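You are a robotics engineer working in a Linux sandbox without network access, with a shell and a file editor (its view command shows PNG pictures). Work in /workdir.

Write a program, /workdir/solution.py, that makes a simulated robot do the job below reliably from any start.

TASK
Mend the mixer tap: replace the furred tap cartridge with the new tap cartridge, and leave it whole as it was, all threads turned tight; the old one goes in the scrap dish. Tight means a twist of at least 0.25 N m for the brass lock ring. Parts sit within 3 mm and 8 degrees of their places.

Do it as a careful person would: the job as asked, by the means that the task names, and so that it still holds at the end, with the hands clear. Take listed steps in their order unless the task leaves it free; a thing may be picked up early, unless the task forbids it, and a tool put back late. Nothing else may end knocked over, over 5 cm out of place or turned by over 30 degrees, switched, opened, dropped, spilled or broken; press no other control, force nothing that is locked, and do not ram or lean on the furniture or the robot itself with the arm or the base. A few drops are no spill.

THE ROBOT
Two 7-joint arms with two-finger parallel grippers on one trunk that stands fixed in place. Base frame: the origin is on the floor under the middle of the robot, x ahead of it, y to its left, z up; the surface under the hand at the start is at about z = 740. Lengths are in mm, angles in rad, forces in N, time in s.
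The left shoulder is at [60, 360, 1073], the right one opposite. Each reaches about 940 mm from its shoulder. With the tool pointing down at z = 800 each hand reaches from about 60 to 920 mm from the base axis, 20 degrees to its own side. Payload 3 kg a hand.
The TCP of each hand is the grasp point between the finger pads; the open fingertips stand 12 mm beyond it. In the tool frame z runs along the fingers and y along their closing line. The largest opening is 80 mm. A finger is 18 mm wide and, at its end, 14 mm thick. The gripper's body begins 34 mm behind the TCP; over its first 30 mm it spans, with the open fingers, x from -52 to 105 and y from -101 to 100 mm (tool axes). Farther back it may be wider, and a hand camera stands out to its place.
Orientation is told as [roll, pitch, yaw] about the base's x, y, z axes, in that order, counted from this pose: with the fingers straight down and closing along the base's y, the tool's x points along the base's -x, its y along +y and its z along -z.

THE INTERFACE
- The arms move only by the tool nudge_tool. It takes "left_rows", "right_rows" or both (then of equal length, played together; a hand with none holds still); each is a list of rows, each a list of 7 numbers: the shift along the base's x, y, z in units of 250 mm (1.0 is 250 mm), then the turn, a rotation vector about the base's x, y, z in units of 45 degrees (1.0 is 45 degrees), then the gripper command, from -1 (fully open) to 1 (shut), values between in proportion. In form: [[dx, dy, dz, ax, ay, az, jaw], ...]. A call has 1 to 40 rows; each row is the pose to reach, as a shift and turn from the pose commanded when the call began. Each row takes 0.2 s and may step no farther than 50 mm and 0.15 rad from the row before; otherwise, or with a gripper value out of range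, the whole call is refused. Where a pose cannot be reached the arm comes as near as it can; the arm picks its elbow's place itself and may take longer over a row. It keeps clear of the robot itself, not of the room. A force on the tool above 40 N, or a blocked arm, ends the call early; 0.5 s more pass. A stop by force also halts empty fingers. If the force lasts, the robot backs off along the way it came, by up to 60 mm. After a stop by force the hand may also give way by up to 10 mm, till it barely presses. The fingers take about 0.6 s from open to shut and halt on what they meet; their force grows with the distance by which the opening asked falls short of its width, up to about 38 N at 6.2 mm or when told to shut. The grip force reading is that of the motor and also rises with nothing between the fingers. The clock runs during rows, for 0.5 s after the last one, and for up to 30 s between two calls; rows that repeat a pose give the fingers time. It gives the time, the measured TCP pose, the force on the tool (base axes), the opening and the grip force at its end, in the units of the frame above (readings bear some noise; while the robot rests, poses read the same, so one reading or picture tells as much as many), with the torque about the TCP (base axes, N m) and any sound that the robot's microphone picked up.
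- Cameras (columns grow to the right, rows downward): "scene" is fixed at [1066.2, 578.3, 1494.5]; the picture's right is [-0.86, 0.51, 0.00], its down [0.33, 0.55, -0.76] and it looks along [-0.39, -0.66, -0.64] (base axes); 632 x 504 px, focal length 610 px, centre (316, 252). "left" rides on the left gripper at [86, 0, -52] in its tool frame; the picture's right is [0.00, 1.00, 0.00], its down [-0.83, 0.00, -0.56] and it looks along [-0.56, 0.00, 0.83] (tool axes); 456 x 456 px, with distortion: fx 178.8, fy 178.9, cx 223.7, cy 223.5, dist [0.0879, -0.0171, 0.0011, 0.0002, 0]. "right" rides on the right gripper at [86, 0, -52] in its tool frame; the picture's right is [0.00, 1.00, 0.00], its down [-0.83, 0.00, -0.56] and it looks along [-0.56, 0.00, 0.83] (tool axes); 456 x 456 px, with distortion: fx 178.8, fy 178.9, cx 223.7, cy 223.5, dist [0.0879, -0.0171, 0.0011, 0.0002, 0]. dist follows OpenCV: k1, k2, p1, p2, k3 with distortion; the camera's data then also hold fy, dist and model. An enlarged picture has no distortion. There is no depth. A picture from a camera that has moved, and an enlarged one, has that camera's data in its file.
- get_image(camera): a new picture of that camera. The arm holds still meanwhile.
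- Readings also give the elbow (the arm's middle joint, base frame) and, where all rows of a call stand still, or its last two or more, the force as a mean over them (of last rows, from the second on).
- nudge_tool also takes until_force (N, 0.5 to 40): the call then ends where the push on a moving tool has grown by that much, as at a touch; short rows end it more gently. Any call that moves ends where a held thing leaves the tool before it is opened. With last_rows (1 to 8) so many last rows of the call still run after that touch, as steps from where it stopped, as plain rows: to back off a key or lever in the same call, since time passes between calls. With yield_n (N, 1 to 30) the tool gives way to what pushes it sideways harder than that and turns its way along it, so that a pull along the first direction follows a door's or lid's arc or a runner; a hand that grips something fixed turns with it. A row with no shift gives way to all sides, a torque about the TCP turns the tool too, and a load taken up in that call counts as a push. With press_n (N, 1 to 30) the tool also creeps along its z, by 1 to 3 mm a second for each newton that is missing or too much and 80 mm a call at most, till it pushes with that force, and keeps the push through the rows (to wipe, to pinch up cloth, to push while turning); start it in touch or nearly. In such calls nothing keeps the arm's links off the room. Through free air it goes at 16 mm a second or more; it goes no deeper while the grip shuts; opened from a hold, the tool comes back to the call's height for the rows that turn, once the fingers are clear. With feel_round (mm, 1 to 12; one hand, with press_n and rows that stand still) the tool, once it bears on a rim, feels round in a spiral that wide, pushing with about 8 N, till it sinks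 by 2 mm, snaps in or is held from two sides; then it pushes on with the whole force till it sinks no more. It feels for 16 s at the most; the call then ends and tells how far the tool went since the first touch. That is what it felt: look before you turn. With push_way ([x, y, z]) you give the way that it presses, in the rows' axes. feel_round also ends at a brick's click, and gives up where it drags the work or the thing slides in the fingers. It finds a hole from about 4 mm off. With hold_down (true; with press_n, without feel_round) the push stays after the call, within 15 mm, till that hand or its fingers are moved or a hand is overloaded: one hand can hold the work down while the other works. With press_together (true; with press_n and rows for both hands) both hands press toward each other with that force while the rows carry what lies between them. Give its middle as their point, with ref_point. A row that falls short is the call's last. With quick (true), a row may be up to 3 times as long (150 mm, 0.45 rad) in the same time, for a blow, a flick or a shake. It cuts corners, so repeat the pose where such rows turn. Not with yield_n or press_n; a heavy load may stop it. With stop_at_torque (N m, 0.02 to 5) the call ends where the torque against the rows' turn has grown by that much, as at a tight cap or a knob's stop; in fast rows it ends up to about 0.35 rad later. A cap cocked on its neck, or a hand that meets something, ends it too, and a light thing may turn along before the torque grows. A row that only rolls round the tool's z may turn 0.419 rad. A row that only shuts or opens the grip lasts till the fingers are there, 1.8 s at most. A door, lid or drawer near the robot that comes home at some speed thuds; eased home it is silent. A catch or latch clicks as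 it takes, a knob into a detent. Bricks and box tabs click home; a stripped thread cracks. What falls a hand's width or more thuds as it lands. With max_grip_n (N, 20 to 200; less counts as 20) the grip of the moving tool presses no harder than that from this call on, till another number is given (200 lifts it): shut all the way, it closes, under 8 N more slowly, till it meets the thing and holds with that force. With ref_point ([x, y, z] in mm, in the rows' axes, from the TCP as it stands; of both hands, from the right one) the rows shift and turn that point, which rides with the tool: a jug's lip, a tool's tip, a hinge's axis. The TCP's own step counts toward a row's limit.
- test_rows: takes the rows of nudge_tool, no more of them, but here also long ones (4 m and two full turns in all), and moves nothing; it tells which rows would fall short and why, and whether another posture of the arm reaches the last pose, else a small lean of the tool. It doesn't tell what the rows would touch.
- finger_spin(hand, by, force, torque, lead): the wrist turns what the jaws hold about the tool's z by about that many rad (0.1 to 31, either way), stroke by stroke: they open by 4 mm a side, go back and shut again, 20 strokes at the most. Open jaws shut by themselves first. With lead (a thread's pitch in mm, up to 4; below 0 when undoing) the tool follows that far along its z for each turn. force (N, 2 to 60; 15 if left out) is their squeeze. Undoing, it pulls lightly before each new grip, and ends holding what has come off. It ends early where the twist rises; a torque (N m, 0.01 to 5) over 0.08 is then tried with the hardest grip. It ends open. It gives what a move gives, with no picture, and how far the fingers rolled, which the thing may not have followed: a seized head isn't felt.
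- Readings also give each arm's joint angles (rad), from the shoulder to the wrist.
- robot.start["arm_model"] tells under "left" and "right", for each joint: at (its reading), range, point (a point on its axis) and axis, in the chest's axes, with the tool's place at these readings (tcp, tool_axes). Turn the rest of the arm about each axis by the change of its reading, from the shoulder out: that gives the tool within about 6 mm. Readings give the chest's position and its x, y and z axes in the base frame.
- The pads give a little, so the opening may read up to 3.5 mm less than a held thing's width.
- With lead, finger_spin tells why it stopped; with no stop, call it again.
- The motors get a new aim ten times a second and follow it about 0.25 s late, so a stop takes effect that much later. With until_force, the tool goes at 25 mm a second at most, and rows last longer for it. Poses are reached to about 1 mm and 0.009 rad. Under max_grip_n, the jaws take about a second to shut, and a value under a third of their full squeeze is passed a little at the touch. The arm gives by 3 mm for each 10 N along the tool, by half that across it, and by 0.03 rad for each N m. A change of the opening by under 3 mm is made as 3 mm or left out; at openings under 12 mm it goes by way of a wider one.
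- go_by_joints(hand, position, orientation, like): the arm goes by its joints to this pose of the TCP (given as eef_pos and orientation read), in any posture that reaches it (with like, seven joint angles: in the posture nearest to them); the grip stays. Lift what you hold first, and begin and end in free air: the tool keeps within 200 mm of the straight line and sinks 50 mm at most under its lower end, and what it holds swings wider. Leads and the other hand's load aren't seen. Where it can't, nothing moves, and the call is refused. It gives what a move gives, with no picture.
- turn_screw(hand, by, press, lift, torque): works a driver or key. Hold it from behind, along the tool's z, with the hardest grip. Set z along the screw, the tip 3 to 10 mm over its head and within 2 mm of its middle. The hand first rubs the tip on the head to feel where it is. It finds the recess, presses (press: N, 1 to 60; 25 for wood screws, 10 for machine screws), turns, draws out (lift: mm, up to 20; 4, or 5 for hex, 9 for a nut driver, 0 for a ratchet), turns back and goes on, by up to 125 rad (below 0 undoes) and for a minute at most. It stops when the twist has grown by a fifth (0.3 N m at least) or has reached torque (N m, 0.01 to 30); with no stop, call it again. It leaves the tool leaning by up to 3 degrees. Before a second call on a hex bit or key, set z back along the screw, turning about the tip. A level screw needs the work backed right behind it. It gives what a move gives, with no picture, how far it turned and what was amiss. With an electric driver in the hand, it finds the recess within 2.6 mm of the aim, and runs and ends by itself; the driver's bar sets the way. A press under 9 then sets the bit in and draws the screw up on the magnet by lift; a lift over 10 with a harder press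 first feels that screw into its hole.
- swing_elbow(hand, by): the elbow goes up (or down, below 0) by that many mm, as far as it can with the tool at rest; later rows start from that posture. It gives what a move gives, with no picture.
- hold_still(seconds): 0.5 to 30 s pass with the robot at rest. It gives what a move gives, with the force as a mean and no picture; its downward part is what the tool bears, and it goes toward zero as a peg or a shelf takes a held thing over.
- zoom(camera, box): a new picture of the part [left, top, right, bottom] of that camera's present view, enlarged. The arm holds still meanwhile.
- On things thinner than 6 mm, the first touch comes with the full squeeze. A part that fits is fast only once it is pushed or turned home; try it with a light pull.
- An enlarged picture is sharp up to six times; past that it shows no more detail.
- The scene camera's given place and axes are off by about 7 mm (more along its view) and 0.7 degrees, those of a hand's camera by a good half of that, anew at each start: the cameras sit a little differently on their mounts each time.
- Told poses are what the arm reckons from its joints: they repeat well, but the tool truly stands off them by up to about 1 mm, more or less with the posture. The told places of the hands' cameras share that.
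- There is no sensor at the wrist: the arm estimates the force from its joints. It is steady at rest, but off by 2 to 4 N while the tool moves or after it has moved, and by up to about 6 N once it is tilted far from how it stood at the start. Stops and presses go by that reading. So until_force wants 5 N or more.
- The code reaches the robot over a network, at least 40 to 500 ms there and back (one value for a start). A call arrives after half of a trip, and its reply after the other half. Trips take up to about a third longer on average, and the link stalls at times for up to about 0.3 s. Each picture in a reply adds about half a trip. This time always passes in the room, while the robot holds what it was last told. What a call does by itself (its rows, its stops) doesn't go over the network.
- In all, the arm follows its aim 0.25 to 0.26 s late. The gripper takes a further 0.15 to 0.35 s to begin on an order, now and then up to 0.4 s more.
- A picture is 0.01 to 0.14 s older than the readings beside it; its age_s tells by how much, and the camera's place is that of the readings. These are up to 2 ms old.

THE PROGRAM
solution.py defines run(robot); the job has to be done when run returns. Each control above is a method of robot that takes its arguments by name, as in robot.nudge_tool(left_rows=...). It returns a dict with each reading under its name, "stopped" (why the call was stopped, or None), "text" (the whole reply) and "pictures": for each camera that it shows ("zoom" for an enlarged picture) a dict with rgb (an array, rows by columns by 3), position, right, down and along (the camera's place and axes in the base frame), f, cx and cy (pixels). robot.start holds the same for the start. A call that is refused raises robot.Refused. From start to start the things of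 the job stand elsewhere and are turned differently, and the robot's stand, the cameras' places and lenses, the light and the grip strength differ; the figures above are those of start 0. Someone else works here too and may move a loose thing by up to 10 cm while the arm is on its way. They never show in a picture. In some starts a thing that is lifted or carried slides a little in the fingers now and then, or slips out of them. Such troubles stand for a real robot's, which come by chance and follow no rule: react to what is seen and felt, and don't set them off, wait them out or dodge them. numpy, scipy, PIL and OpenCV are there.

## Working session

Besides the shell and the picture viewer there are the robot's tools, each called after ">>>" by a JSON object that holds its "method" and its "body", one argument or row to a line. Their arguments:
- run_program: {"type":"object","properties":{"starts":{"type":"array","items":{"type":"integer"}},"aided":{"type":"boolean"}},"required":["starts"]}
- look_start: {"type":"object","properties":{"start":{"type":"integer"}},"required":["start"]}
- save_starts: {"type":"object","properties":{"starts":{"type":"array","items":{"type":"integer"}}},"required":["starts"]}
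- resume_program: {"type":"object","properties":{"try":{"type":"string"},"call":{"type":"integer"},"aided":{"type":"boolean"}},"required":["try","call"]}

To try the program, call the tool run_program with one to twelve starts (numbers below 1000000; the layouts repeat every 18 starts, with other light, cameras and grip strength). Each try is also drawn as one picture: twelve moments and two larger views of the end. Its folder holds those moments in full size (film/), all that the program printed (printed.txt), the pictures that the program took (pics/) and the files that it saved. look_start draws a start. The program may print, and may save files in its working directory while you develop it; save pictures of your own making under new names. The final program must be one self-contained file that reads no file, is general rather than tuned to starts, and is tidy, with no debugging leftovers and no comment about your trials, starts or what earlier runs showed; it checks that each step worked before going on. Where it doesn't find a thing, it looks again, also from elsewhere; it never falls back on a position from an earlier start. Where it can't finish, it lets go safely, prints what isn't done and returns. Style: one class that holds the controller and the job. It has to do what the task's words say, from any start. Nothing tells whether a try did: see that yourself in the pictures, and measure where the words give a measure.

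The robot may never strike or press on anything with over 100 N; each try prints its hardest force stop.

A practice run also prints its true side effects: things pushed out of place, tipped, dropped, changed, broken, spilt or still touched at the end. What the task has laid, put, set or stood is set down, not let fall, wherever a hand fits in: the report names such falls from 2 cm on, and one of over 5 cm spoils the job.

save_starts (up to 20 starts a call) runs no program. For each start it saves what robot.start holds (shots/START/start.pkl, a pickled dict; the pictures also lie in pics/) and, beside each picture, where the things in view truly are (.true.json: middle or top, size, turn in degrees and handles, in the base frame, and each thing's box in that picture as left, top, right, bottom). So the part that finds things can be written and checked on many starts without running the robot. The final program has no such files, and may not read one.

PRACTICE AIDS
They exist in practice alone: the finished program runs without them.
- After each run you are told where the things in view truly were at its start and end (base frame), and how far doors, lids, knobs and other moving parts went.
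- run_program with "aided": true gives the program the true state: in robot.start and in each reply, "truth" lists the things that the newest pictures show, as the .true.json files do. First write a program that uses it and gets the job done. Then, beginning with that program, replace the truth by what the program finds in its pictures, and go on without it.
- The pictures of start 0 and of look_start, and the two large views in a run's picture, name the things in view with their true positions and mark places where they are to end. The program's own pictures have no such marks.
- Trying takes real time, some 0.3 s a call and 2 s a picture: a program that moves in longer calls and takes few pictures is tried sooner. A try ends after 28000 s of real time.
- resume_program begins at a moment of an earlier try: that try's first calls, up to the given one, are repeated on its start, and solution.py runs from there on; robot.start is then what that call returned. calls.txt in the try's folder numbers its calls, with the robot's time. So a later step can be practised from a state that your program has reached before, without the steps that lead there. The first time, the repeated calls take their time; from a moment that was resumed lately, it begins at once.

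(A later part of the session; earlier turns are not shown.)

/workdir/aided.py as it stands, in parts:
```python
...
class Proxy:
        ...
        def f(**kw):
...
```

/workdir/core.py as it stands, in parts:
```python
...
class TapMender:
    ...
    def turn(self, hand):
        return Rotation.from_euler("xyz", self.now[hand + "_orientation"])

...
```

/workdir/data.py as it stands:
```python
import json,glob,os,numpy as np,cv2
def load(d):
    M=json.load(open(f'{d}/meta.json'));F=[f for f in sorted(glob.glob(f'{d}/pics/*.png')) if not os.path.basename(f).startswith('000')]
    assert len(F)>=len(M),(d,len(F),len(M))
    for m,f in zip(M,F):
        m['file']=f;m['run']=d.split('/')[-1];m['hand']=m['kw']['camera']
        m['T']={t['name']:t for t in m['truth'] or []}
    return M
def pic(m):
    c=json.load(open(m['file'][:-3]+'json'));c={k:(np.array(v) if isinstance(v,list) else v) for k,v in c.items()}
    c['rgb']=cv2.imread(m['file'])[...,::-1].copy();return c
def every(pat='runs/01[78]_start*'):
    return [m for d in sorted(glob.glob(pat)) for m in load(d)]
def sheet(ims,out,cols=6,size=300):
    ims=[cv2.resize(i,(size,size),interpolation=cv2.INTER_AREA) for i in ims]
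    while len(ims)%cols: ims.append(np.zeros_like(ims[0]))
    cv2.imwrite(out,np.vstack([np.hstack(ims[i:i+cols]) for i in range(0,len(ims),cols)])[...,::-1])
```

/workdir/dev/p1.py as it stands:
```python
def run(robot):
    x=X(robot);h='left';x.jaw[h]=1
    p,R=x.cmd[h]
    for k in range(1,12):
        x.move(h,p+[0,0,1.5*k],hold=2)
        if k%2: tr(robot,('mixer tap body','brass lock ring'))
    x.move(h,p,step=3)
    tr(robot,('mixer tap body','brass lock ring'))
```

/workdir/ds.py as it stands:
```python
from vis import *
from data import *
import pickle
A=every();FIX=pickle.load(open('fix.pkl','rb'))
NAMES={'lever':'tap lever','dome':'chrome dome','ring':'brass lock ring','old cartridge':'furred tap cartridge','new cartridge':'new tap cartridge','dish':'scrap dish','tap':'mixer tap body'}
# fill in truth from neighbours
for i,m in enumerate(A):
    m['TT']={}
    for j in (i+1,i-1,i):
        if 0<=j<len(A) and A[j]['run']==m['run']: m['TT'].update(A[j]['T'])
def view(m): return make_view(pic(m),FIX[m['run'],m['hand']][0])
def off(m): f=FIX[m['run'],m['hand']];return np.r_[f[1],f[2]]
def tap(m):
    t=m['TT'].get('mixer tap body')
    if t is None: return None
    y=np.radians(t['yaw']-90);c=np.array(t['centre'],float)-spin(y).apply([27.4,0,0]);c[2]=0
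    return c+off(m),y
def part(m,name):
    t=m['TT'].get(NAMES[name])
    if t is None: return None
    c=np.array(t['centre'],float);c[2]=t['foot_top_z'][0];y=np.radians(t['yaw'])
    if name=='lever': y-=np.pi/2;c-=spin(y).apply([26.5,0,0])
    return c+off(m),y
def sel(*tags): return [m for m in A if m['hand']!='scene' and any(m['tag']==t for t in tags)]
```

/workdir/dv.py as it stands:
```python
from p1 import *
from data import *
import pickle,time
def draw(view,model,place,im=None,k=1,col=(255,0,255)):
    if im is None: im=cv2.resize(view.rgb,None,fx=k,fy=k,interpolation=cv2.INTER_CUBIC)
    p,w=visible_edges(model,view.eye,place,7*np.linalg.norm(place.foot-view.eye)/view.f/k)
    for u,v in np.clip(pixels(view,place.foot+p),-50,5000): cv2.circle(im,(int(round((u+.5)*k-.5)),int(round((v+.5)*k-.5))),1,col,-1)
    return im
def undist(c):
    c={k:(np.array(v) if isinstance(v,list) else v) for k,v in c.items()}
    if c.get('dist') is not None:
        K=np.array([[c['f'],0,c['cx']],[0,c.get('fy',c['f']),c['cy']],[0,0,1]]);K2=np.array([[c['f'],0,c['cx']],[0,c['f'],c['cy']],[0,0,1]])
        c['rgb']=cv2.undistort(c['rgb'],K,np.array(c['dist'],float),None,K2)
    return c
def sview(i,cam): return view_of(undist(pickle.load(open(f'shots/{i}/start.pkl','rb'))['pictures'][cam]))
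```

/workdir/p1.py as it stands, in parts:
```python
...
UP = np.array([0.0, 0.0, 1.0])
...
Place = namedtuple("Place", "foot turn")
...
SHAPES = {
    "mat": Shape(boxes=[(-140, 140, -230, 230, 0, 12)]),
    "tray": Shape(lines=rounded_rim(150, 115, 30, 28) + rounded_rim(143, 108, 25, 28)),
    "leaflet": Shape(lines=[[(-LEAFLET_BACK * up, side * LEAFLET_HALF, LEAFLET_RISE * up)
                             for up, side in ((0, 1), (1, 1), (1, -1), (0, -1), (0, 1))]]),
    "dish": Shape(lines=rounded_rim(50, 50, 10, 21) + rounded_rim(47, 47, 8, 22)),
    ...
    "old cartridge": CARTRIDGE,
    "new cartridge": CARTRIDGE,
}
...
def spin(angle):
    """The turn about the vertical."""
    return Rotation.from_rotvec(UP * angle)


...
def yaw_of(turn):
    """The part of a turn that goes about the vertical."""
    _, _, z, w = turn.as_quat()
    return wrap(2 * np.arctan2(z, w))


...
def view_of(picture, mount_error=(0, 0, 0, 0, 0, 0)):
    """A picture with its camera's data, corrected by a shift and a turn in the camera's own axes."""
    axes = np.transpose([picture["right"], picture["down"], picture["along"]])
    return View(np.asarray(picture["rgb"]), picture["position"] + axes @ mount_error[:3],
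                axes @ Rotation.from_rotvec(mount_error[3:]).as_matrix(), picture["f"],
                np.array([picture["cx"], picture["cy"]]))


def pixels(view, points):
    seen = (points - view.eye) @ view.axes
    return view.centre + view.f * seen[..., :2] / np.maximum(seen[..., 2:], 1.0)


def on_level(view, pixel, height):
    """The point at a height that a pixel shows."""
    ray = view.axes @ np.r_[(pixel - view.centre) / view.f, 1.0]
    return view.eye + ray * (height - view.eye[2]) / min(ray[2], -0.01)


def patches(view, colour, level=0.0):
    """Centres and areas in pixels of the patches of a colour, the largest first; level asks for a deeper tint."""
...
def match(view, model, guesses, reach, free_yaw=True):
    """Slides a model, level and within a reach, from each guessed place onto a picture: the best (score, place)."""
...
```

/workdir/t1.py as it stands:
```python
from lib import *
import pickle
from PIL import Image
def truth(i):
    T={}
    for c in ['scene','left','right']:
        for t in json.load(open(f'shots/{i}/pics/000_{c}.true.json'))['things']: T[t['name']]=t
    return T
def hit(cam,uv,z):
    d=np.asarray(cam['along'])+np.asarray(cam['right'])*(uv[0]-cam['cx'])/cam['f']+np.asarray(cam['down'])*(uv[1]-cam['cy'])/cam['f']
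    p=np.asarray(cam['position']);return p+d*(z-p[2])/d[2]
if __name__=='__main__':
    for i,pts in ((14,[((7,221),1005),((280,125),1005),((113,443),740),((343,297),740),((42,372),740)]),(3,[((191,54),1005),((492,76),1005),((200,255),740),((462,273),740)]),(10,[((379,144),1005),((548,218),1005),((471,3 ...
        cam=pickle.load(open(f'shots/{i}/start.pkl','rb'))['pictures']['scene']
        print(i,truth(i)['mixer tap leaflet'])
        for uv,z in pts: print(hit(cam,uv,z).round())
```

View /workdir/tmp/m.png

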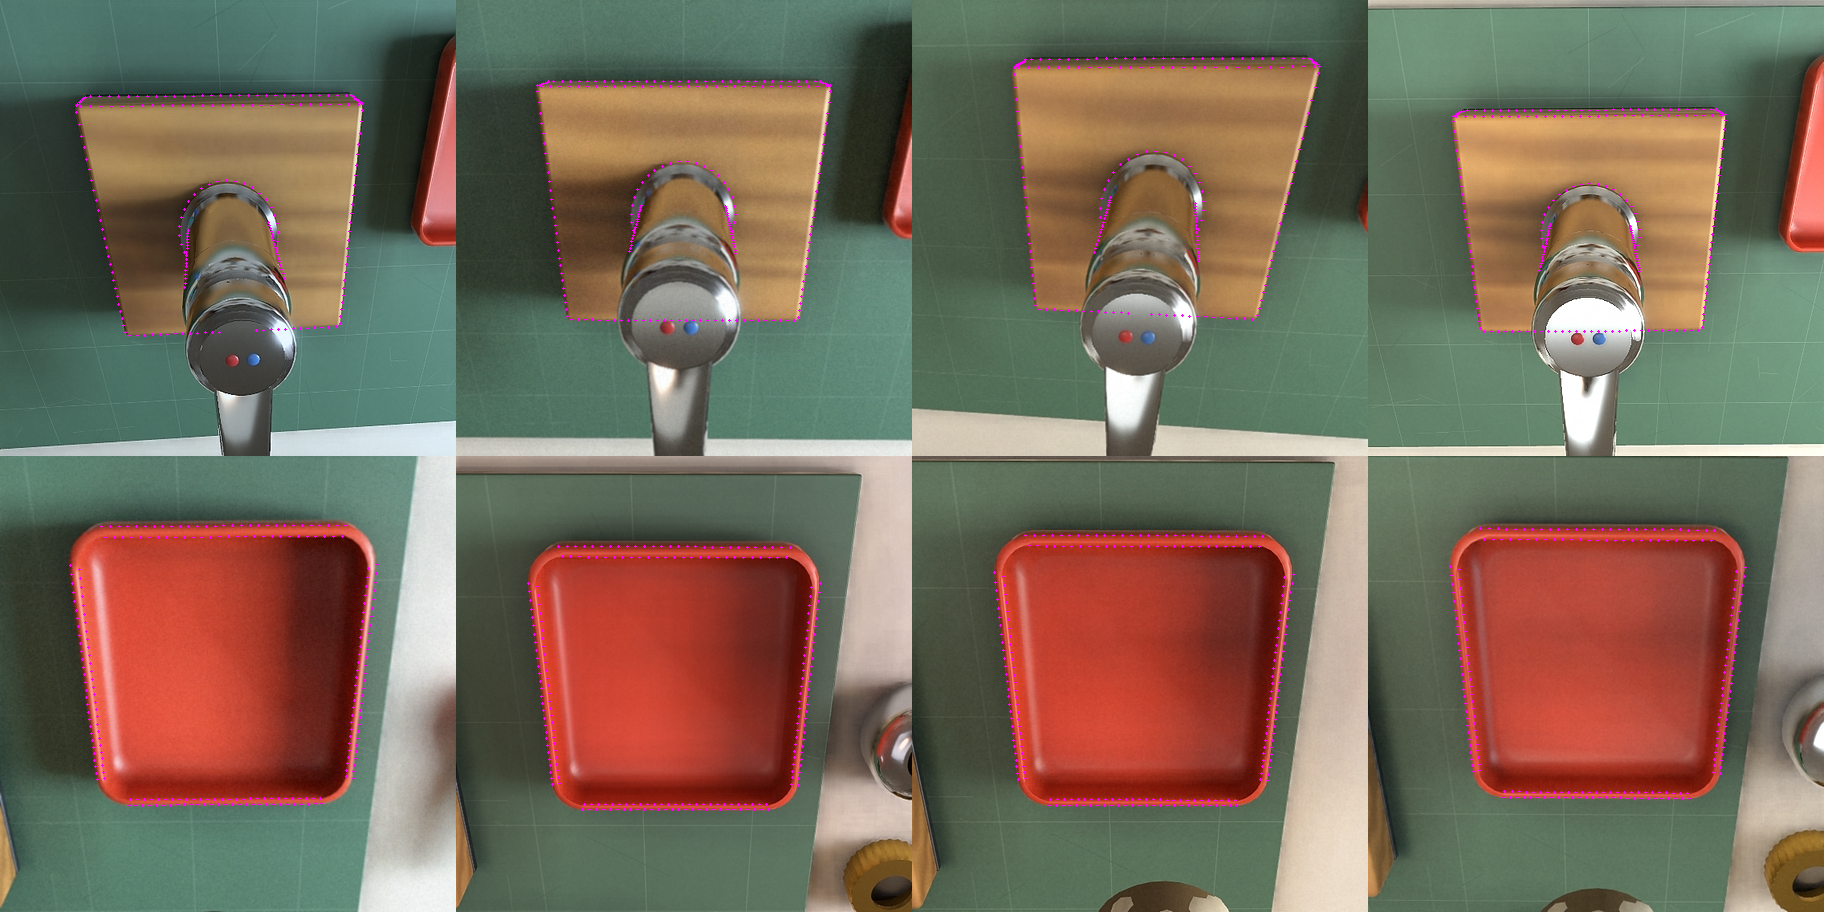

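```bash
cd /workdir && cat > ts.py <<'EOF'
from dv import *
from t1 import truth
import sys
LOOKS={"mat":("green",12,100,np.pi,0.05),"tap":("wood",30,50,np.pi,0.15),"dish":("red",12,35,np.pi/2,0.15),"tray":("teal",60,70,np.pi,0.06),"new cartridge":("blue",20,25,np.pi,0.4)}
def spot(view,name,ground,near=None):
    colour,height,reach,period,step=LOOKS[name]
    feet=[on_level(view,p,ground+height)-UP*height for p,_ in patches(view,colour)]
    feet=[f for f in feet if (np.linalg.norm(f-near)<300 if near is not None else 350<f[0]<1000 and abs(f[1])<700)][:2]
    fits=[match(view,[(SHAPES[name],0)],[Place(f,spin(y)) for y in np.arange(-period/2,period/2,step)],reach) for f in feet]
    return max(fits,key=lambda f:f[0]) if fits else (0,None)
if __name__=='__main__':
  cam=sys.argv[1];ims=[]
  for i in range(int(sys.argv[2]),int(sys.argv[3])):
    v=sview(i,cam);T=truth(i);d=np.array(T['chrome dome']['centre'][:2]);t0=time.time();out=[];im=None;near=None
    for name,g,true in (('mat',740,d+[35,0]),('tap',752,d),('dish',752,d+[-35,165]),('tray',740,d+[-90,-465]),('new cartridge',752,T['new tap cartridge']['centre'][:2])):
        s,p=spot(v,name,g,near if name in('tap','dish') else None)
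        if p is None: out.append(name[:4]+' none');continue
        if name=='mat': near=p.foot
        out.append(f"{name[:4]} {s:.2f} {(p.foot[:2]-true).round().astype(int)} {np.degrees(yaw_of(p.turn)):.0f}");im=draw(v,[(SHAPES[name],0)],p,im)
    print(i,' | '.join(out),round(time.time()-t0));ims.append(im)
  sheet(ims,f'tmp/{cam}.png',6,320)
EOF
(python3 ts.py right 0 36 > tmp/r.txt &  python3 ts.py scene 0 36 > tmp/s.txt; wait); cat tmp/r.txt tmp/s.txt
```

```text
0 mat 0.42 [-7  2] -0 | tap 0.33 [-1  3] -0 | dish 0.47 [-4  1] 1 | tray 0.25 [-7  3] -3 | new  0.16 [-2  2] 31 6
1 mat 0.49 [-7 -3] -0 | tap 0.31 [-3 -1] -0 | dish 0.46 [-6 -4] -0 | tray 0.29 [-3 -3] -1 | new  0.12 [-3 -1] 21 7
2 mat 0.47 [4 2] 0 | tap 0.38 [6 4] -0 | dish 0.32 [101  -7] 2 | tray 0.17 [59  5] 1 | new  0.13 [7 3] -70 6
3 mat 0.45 [-12  -4] 0 | tap 0.31 [-7  0] 0 | dish 0.38 [-12  -3] -1 | tray 0.27 [-6 -6] -1 | new  0.15 [-116 -284] 78 6
4 mat 0.49 [-8 -9] -0 | tap 0.30 [-4 -7] -0 | dish 0.45 [ -7 -12] -0 | tray 0.26 [-3 -8] -1 | new  0.18 [ -78 -274] -17 6
5 mat 0.33 [   0 -127] 1 | tap 0.36 [1 6] -0 | dish 0.23 [95 -4] -1 | tray 0.19 [43  4] 1 | new  0.12 [2 8] -102 13
6 mat 0.41 [-6 -1] 0 | tap 0.32 [-2 -2] -0 | dish 0.45 [-5 -9] -1 | tray 0.32 [-7  4] 0 | new  0.14 [0 1] 58 15
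7 mat 0.54 [ 1 -3] 0 | tap 0.31 [ 4 -3] -0 | dish 0.52 [-1 -8] -0 | tray 0.29 [2 2] 1 | new  0.13 [5 0] -44 11
8 mat 0.41 [4 2] -0 | tap 0.39 [5 1] -1 | dish 0.27 [100 -11] 0 | tray 0.19 [29 94] 91 | new  0.12 [1 1] 57 16
9 mat 0.49 [ 2 -3] 0 | tap 0.32 [ 4 -1] 0 | dish 0.49 [ 2 -2] -0 | tray 0.26 [ 8 -1] -0 | new  0.10 [ 4 -4] 42 9
10 mat 0.43 [-7 -7] -0 | tap 0.34 [-1 -4] 1 | dish 0.45 [-3 -6] 0 | tray 0.28 [-2 -5] -0 | new  0.16 [ 0 -6] -9 7
11 mat 0.46 [ 0 -1] 0 | tap 0.38 [2 1] -0 | dish 0.18 [ 74 -25] 34 | tray 0.20 [54  2] 1 | new  0.13 [6 3] -142 12
12 mat 0.39 [-1 -1] 0 | tap 0.33 [4 2] 1 | dish 0.45 [ 1 -1] -0 | tray 0.25 [  2 -10] 1 | new  0.19 [ 5 -3] -7 7
13 mat 0.47 [-9 -5] -0 | tap 0.32 [-6 -2] -1 | dish 0.44 [-9 -7] -1 | tray 0.30 [-7  0] -1 | new  0.15 [-7 -1] 82 8
14 mat 0.49 [-1 -1] 0 | tap 0.35 [4 2] 0 | dish 0.45 [1 0] -1 | tray 0.24 [ 2 -7] -0 | new  0.11 [8 1] 43 7
15 mat 0.49 [ 0 -5] -0 | tap 0.29 [ 3 -1] 0 | dish 0.49 [ 1 -5] 0 | tray 0.27 [  3 -12] 0 | new  0.14 [ 4 -5] -73 8
16 mat 0.48 [-6 -6] -0 | tap 0.28 [-2 -2] -0 | dish 0.48 [-4 -3] -0 | tray 0.25 [ -4 -10] -0 | new  0.12 [ 3 34] -83 8
17 mat 0.49 [-1 -8] -0 | tap 0.33 [ 2 -4] 0 | dish 0.47 [  0 -10] -0 | tray 0.28 [ 0 -8] -1 | new  0.16 [ 0 -6] 22 7
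18 mat 0.43 [ 0 -3] -0 | tap 0.31 [5 0] 0 | dish 0.45 [ 1 -5] 1 | tray 0.33 [7 0] 1 | new  0.16 [  18 -339] -35 7
19 mat 0.42 [-5 -1] 1 | tap 0.31 [1 3] 1 | dish 0.45 [-3  1] -0 | tray 0.24 [  0 -25] -0 | new  0.15 [2 1] -17 8
20 mat 0.44 [ 0 -4] -0 | tap 0.38 [ 0 -1] -0 | dish 0.19 [ 61 -46] -56 | tray 0.13 [ 59 -38] 91 | new  0.16 [ 1 -3] -43 12
21 mat 0.44 [-5 -3] -0 | tap 0.32 [ 1 -1] 0 | dish 0.44 [-2 -4] -0 | tray 0.27 [-3 -6] -0 | new  0.17 [ 49 -22] 1 7
22 mat 0.51 [-8  1] -0 | tap 0.30 [-5  1] -0 | dish 0.49 [-10  -4] 1 | tray 0.30 [-8 10] 1 | new  0.19 [ 32 -20] 96 6
23 mat 0.53 [ -3 -10] -0 | tap 0.31 [ 0 -9] -1 | dish 0.50 [ -3 -12] -1 | tray 0.27 [-1 -9] -0 | new  0.12 [ 4 -6] -69 7
24 mat 0.47 [-8  3] 0 | tap 0.35 [-5  5] 0 | dish 0.46 [-8  1] -0 | tray 0.29 [-9  5] -0 | new  0.14 [5 8] 21 7
25 mat 0.48 [-4 -2] 0 | tap 0.33 [0 2] -0 | dish 0.47 [-3  1] -1 | tray 0.24 [ -3 -12] 0 | new  0.14 [-3  0] 8 14
26 mat 0.54 [-4 -3] -0 | tap 0.31 [-1 -2] -1 | dish 0.52 [-4 -7] -0 | tray 0.29 [-5  1] 0 | new  0.18 [-5 -4] 31 16
27 mat 0.42 [  0 -10] -1 | tap 0.29 [ 4 -5] -1 | dish 0.25 [ 3 -7] -1 | tray 0.29 [-1 -7] -1 | new  0.11 [ 1 -7] 42 14
28 mat 0.47 [-5 -3] -0 | tap 0.35 [-2 -4] 1 | dish 0.48 [ -6 -10] -0 | tray 0.34 [-5  6] 0 | new  0.17 [-4 -2] 26 16
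29 mat 0.50 [ 3 -3] -1 | tap 0.34 [ 5 -2] -0 | dish 0.50 [ 4 -5] -1 | tray 0.25 [ 0 -4] -1 | new  0.11 [-270  231] 101 16
30 mat 0.39 [ 1 -5] 1 | tap 0.29 [ 6 -1] 3 | dish 0.43 [ 4 -7] 0 | tray 0.33 [ 8 -3] -0 | new  0.20 [ 5 -4] 22 7
31 mat 0.43 [ 5 -4] -1 | tap 0.33 [ 9 -1] 0 | dish 0.47 [ 8 -2] -0 | tray 0.26 [ 5 -2] -0 | new  0.13 [ 6 -2] 47 7
32 mat 0.45 [-3  3] 0 | tap 0.31 [1 7] 0 | dish 0.43 [1 9] -0 | tray 0.27 [-1  2] -1 | new  0.14 [1 4] 4 9
33 mat 0.50 [3 0] -0 | tap 0.34 [5 2] -1 | dish 0.46 [4 1] -1 | tray 0.18 [30 -1] -0 | new  0.21 [2 0] 98 9
34 mat 0.50 [ 4 -3] -0 | tap 0.31 [ 7 -3] -0 | dish 0.49 [  4 -10] 0 | tray 0.31 [1 6] -0 | new  0.12 [ 9 38] -82 7
35 mat 0.48 [-3 -5] 0 | tap 0.33 [ 1 -2] 0 | dish 0.48 [-2 -4] -0 | tray 0.28 [136 377] -90 | new  0.14 [ 0 -5] 1 8
0 mat 0.24 [   8 -103] 0 | tap 0.30 [4 0] -0 | dish 0.33 [5 5] 0 | tray 0.25 [ 7 -3] -0 | new  0.08 [-17  14] -46 15
1 mat 0.47 [-3 11] 1 | tap 0.34 [-6 11] 1 | dish 0.42 [-6 11] 0 | tray 0.25 [ 9 10] 0 | new  0.14 [-301  179] 11 19
2 mat 0.45 [ 2 -1] -0 | tap 0.35 [ 0 -1] -0 | dish 0.38 [ 2 -1] -1 | tray 0.16 [ 39 -38] -91 | new  0.15 [-1 -2] 30 23
3 mat 0.46 [ -2 -10] -0 | tap 0.35 [-4 -9] -0 | dish 0.43 [ -2 -10] 0 | tray 0.19 [118 344] -0 | new  0.21 [-338  137] 1 21
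4 mat 0.46 [ 8 -1] 0 | tap 0.37 [ 6 -1] 0 | dish 0.43 [ 6 -1] 1 | tray 0.22 [10 -8] 0 | new  0.15 [ 8 -2] 44 17
5 mat 0.53 [11  8] 1 | tap 0.37 [9 7] 1 | dish 0.42 [8 6] 1 | tray 0.21 [131 353] 1 | new  0.18 [11  6] 41 16
6 mat 0.38 [-16 -17] -0 | tap 0.32 [-18 -14] -0 | dish 0.35 [-14 -21] -0 | tray 0.15 [-17 -14] -0 | new  0.17 [-16 -12] -34 11
7 mat 0.45 [10 -2] -0 | tap 0.34 [10  0] -1 | dish 0.47 [14 -3] -0 | tray 0.23 [12  5] -1 | new  0.16 [10  1] 38 11
8 mat 0.43 [13 -5] -0 | tap 0.35 [11 -7] -1 | dish 0.43 [ 16 -10] -0 | tray 0.12 [52 92] -92 | new  0.19 [11 -6] -6 10
9 mat 0.26 [-2 -7] -1 | tap 0.28 [-3 -9] 0 | dish 0.40 [ 0 -7] -1 | tray 0.30 [-3 -1] -1 | new  0.15 [-3 -3] 20 17
10 mat 0.25 [-23 -17] -0 | tap 0.25 [-39  -9] -89 | dish 0.36 [-30 -12] -1 | tray 0.19 [-44 -32] 0 | new  0.19 [-28 -19] -122 15
11 mat 0.39 [5 1] -0 | tap 0.32 [ 4 -2] -0 | dish 0.46 [ 8 -4] -0 | tray 0.16 [10  6] -1 | new  0.17 [5 1] 19 26
12 mat 0.31 [ -1 -11] -0 | tap 0.29 [ -4 -10] -1 | dish 0.39 [-1 -8] -0 | tray 0.26 [ -8 -18] -1 | new  0.24 [ -6 -12] 69 19
13 mat 0.39 [-8 11] -0 | tap 0.28 [-10  13] -0 | dish 0.40 [-8 12] 1 | tray 0.13 [-12  13] 0 | new  0.17 [-8 10] -59 24
14 mat 0.21 [-7 29] -0 | tap 0.27 [-19  22] -91 | dish 0.34 [-9 41] 1 | tray 0.16 [ 75 400] 88 | new  0.20 [-9 31] -64 20
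15 mat 0.39 [ 8 -9] 0 | tap 0.38 [ 5 -7] -0 | dish 0.43 [ 6 -7] -0 | tray 0.13 [ 89 336] 0 | new  0.17 [  3 -10] 49 22
16 mat 0.38 [-12  -1] -1 | tap 0.27 [-13  -7] 0 | dish 0.37 [-10  -2] -1 | tray 0.25 [-19  -8] -0 | new  0.11 [-8 14] -117 14
17 mat 0.53 [-5  8] -0 | tap 0.37 [-7  8] -0 | dish 0.44 [-4  7] -0 | tray 0.29 [ 0 10] 0 | new  0.13 [-6  7] -99 14
18 mat 0.22 [10  3] 0 | tap 0.27 [10 10] -1 | dish 0.32 [14  2] 0 | tray 0.11 [ 47 385] -91 | new  0.12 [13  9] -81 9
19 mat 0.56 [-9 19] -1 | tap 0.38 [-11  19] -1 | dish 0.42 [-8 18] -0 | tray 0.16 [-14  23] -1 | new  0.14 [-326  234] 49 13
20 mat 0.27 [  17 -108] 0 | tap 0.30 [15 -2] 0 | dish 0.35 [17  0] 0 | tray 0.22 [23 33] -1 | new  0.19 [17  2] 57 14
21 mat 0.51 [ 0 14] -0 | tap 0.36 [-3 14] -1 | dish 0.46 [ 0 14] -0 | tray 0.24 [-3 14] -0 | new  0.13 [-2 12] 48 11
22 mat 0.58 [-11   8] -1 | tap 0.37 [-12   8] -1 | dish 0.43 [-8  7] -1 | tray 0.30 [-9 12] -0 | new  0.15 [-12   9] 63 13
23 mat 0.42 [ 0 -6] 0 | tap 0.30 [-3 -5] 0 | dish 0.31 [ 0 -7] 0 | tray 0.22 [122 326] 0 | new  0.21 [-1 -8] -56 13
24 mat 0.32 [-10   3] 0 | tap 0.31 [-11   4] 1 | dish 0.35 [-11   3] 0 | tray 0.09 [128 302] 0 | new  0.19 [-8  2] -45 11
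25 mat 0.52 [-8  0] -0 | tap 0.40 [-10   1] -0 | dish 0.43 [-8 -1] -1 | tray 0.16 [101 347] -0 | new  0.16 [-9  1] 31 13
26 mat 0.49 [ 10 -10] -0 | tap 0.25 [-20 131] 0 | dish 0.40 [ 10 -12] 0 | tray 0.28 [  7 -12] 0 | new  0.13 [  8 -10] -100 12
27 mat 0.34 [ -9 -34] 0 | tap 0.24 [-20 -25] -90 | dish 0.44 [-10 -30] 0 | tray 0.22 [ 12 -41] -0 | new  0.13 [-11 -36] 71 15
28 mat 0.26 [16 -2] -0 | tap 0.29 [13 -6] -0 | dish 0.34 [17 -2] -0 | tray 0.24 [13 -7] -1 | new  0.18 [15 -2] 55 16
29 mat 0.37 [-3 17] -0 | tap 0.30 [-6 20] 0 | dish 0.33 [-4 21] 1 | tray 0.12 [-11  20] -0 | new  0.15 [-5 16] -65 11
30 mat 0.24 [19 14] 0 | tap 0.28 [15 14] -1 | dish 0.38 [19 11] 0 | tray 0.13 [-79 143] -90 | new  0.19 [18 14] -72 13
31 mat 0.54 [ 3 10] 0 | tap 0.36 [ 2 10] 0 | dish 0.47 [5 7] 0 | tray 0.15 [12 14] 1 | new  0.15 [ 5 10] 66 13
32 mat 0.23 [-10  -4] 0 | tap 0.28 [-12  -1] 1 | dish 0.32 [-10  -4] 3 | tray 0.14 [ 70 370] 88 | new  0.16 [-11  -4] -68 10
33 mat 0.49 [-2  3] 0 | tap 0.38 [-4  3] 0 | dish 0.37 [-4  1] -0 | tray 0.13 [ 7 10] 0 | new  0.18 [-3  1] 47 11
34 mat 0.33 [ -2 -11] -0 | tap 0.29 [ -4 -12] -1 | dish 0.35 [ 0 -7] -0 | tray 0.24 [ -6 -18] -0 | new  0.12 [20 41] -96 10
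35 mat 0.32 [ 9 -9] 1 | tap 0.27 [ 5 -9] -0 | dish 0.35 [ 5 -4] 1 | tray 0.20 [  9 -19] -0 | new  0.09 [ 8 -9] 66 13
```

```bash
cd /workdir && cat > tl.py <<'EOF'
from dv import *
from t1 import truth
import sys
ims=[]
for i in range(int(sys.argv[1]),int(sys.argv[2])):
    v=sview(i,'scene');T=truth(i);d=np.array(T['chrome dome']['centre'][:2]);t0=time.time()
    dish=Place(np.r_[d+[-35,165],752],spin(0));mat=Place(np.r_[d+[35,0],740],spin(0));tap=Place(np.r_[d,752],spin(0))
    s1,p=match(v,[(SHAPES['tap'],0)],[tap],55,False)
    e=p.foot-tap.foot
    v=v._replace(eye=v.eye-e)
    s,p=match(v,[(SHAPES['leaflet'],0)],[Place(mat.foot+[-165,0,0],spin(y)) for y in np.arange(-.2,.21,.04)],100)
    L=T['mixer tap leaflet'];y=np.radians(L['yaw']-90);f=np.r_[L['centre'][:2],740.]+spin(y).apply([96.5,0,0])
    print(i,round(s1,2),e.round()[:2],'leaflet',round(s,2),(p.foot-f).round()[:2],round(np.degrees(yaw_of(p.turn)-y),1),round(time.time()-t0))
    ims.append(draw(v,[(SHAPES['leaflet'],0)],p))
sheet(ims[:12],f'tmp/l{sys.argv[1]}.png',4,480)
EOF
(python3 tl.py 0 18 > tmp/r.txt &  python3 tl.py 18 36 > tmp/s.txt; wait); paste tmp/r.txt tmp/s.txt
```

```text
0 0.3 [4. 0.] leaflet 0.37 [-2.  6.] 1.1 3	18 0.26 [ 9. 10.] leaflet 0.34 [ 9. -1.] 1.3 2
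1 0.33 [-6. 11.] leaflet 0.34 [-3. -5.] 1.1 4	19 0.37 [-11.  19.] leaflet 0.44 [2. 2.] 0.1 2
2 0.35 [-0. -0.] leaflet 0.24 [28.  0.] 1.6 2	20 0.3 [15. -2.] leaflet 0.28 [5. 3.] -0.0 2
3 0.35 [-4. -9.] leaflet 0.34 [ 1. -2.] -0.9 2	21 0.36 [-3. 14.] leaflet 0.33 [16.  0.] -0.2 2
4 0.37 [ 6. -1.] leaflet 0.33 [-1. -5.] 0.2 2	22 0.36 [-12.   8.] leaflet 0.44 [3. 2.] -0.4 2
5 0.35 [9. 8.] leaflet 0.25 [23. -2.] 2.8 2	23 0.3 [-3. -5.] leaflet 0.34 [ 22. -15.] 1.1 2
6 0.32 [-18. -14.] leaflet 0.32 [-11.  10.] -0.3 2	24 0.3 [-11.   5.] leaflet 0.42 [ 1. -1.] 0.5 2
7 0.33 [ 9. -0.] leaflet 0.34 [6. 3.] -0.8 3	25 0.4 [-10.   1.] leaflet 0.37 [ 2. -1.] -0.2 3
8 0.34 [11. -7.] leaflet 0.23 [17. -1.] 0.6 3	26 0.34 [  7. -10.] leaflet 0.28 [ 0. -1.] -0.1 2
9 0.28 [-3. -9.] leaflet 0.4 [16. 12.] -1.4 2	27 0.22 [-12. -34.] leaflet 0.32 [2. 7.] 2.4 2
10 0.23 [-32. -18.] leaflet 0.35 [-20.   1.] 0.1 2	28 0.29 [13. -6.] leaflet 0.39 [7. 3.] -0.5 2
11 0.32 [ 4. -2.] leaflet 0.23 [11.  1.] 1.5 3	29 0.29 [-6. 20.] leaflet 0.33 [11. -7.] -0.5 2
12 0.27 [ -3. -10.] leaflet 0.34 [-4. -5.] -0.4 3	30 0.28 [15. 14.] leaflet 0.48 [14. -6.] 0.4 2
13 0.28 [-10.  13.] leaflet 0.29 [ 24. -13.] -0.0 2	31 0.36 [ 2. 10.] leaflet 0.38 [ 4. -1.] 0.1 2
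14 0.26 [-11.  36.] leaflet 0.4 [-7. -3.] 1.3 2	32 0.28 [-11.  -1.] leaflet 0.38 [-5. -2.] 0.2 2
15 0.38 [ 5. -6.] leaflet 0.27 [23. -0.] -0.0 2	33 0.38 [-4.  3.] leaflet 0.22 [23. -4.] 0.4 2
16 0.27 [-13.  -6.] leaflet 0.35 [2. 6.] -0.1 2	34 0.29 [ -4. -12.] leaflet 0.28 [3. 2.] -0.3 2
17 0.36 [-7.  8.] leaflet 0.38 [ 1. -0.] -0.7 2	35 0.27 [ 5. -9.] leaflet 0.34 [28. 21.] -1.0 3
```

View /workdir/tmp/l0.png

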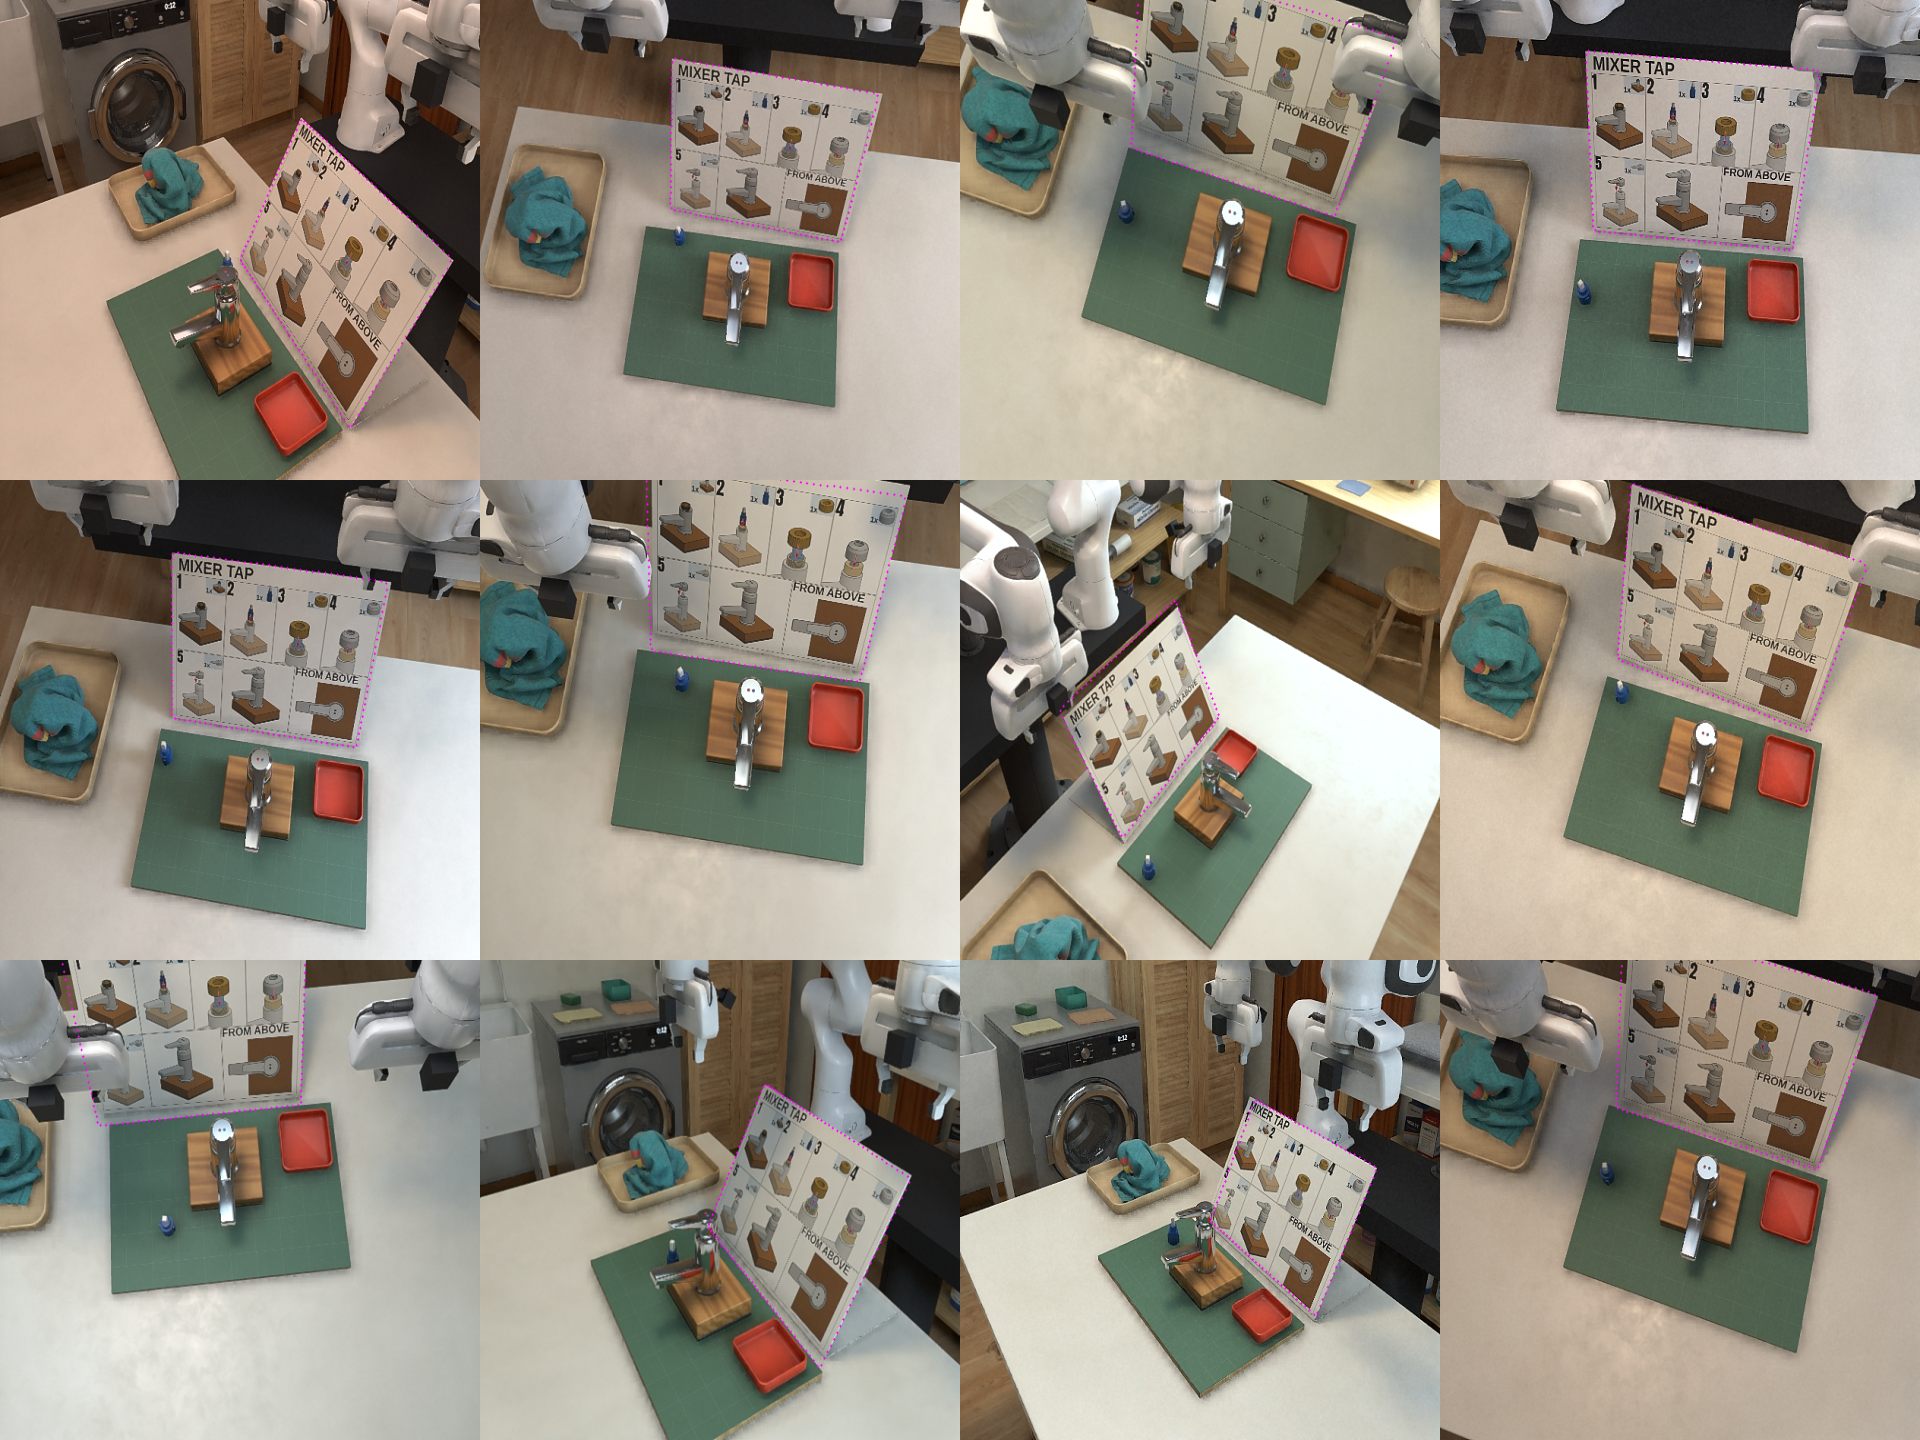

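```bash
cd /workdir && cat > tl2.py <<'EOF'
from dv import *
from t1 import truth
import ds
def rect(v,pl):
    S,Y=np.meshgrid(np.arange(320,-20,-.5),np.arange(-225,225,.5),indexing='ij')
    P=pl.foot+pl.turn.apply(np.stack([-S*.5,Y,S*.866],-1).reshape(-1,3)).reshape(*S.shape,3);u=pixels(v,P).astype(np.float32)
    im=cv2.remap(v.rgb,u[...,0],u[...,1],cv2.INTER_CUBIC)
    for y in range(-200,201,50): cv2.putText(im,str(y),(int((y+225)*2)-10,676),0,.45,(255,0,255),1);cv2.line(im,(int((y+225)*2),650),(int((y+225)*2),664),(255,0,255))
    for s in range(0,301,50): cv2.putText(im,str(s),(0,int((320-s)*2)-3),0,.45,(255,0,255),1);cv2.line(im,(0,int((320-s)*2)),(25,int((320-s)*2)),(255,0,255))
    return im
def tr(L):
    y=np.radians(L['yaw']-90);return Place(np.r_[L['centre'][:2],740.]+spin(y).apply([96.5,0,0]),spin(y))
ims=[]
for i in (25,22):
    v=sview(i,'scene');s,p=match(v,[(SHAPES['leaflet'],0)],[tr(truth(i)['mixer tap leaflet'])],30);ims.append(rect(v,p))
for run in ('018_start104','018_start103'):
    m=[m for m in ds.sel('wide') if m['run']==run][1];v=view_of(undist(pic(m)),ds.FIX[m['run'],m['hand']][0])
    ims.append(rect(v,tr(truth(int(run[9:])%18)['mixer tap leaflet'])))
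cv2.imwrite('tmp/m.png',np.vstack([np.hstack(ims[:2]),np.hstack(ims[2:])])[...,::-1])
EOF
python3 tl2.py
```

```text
(no output)
```

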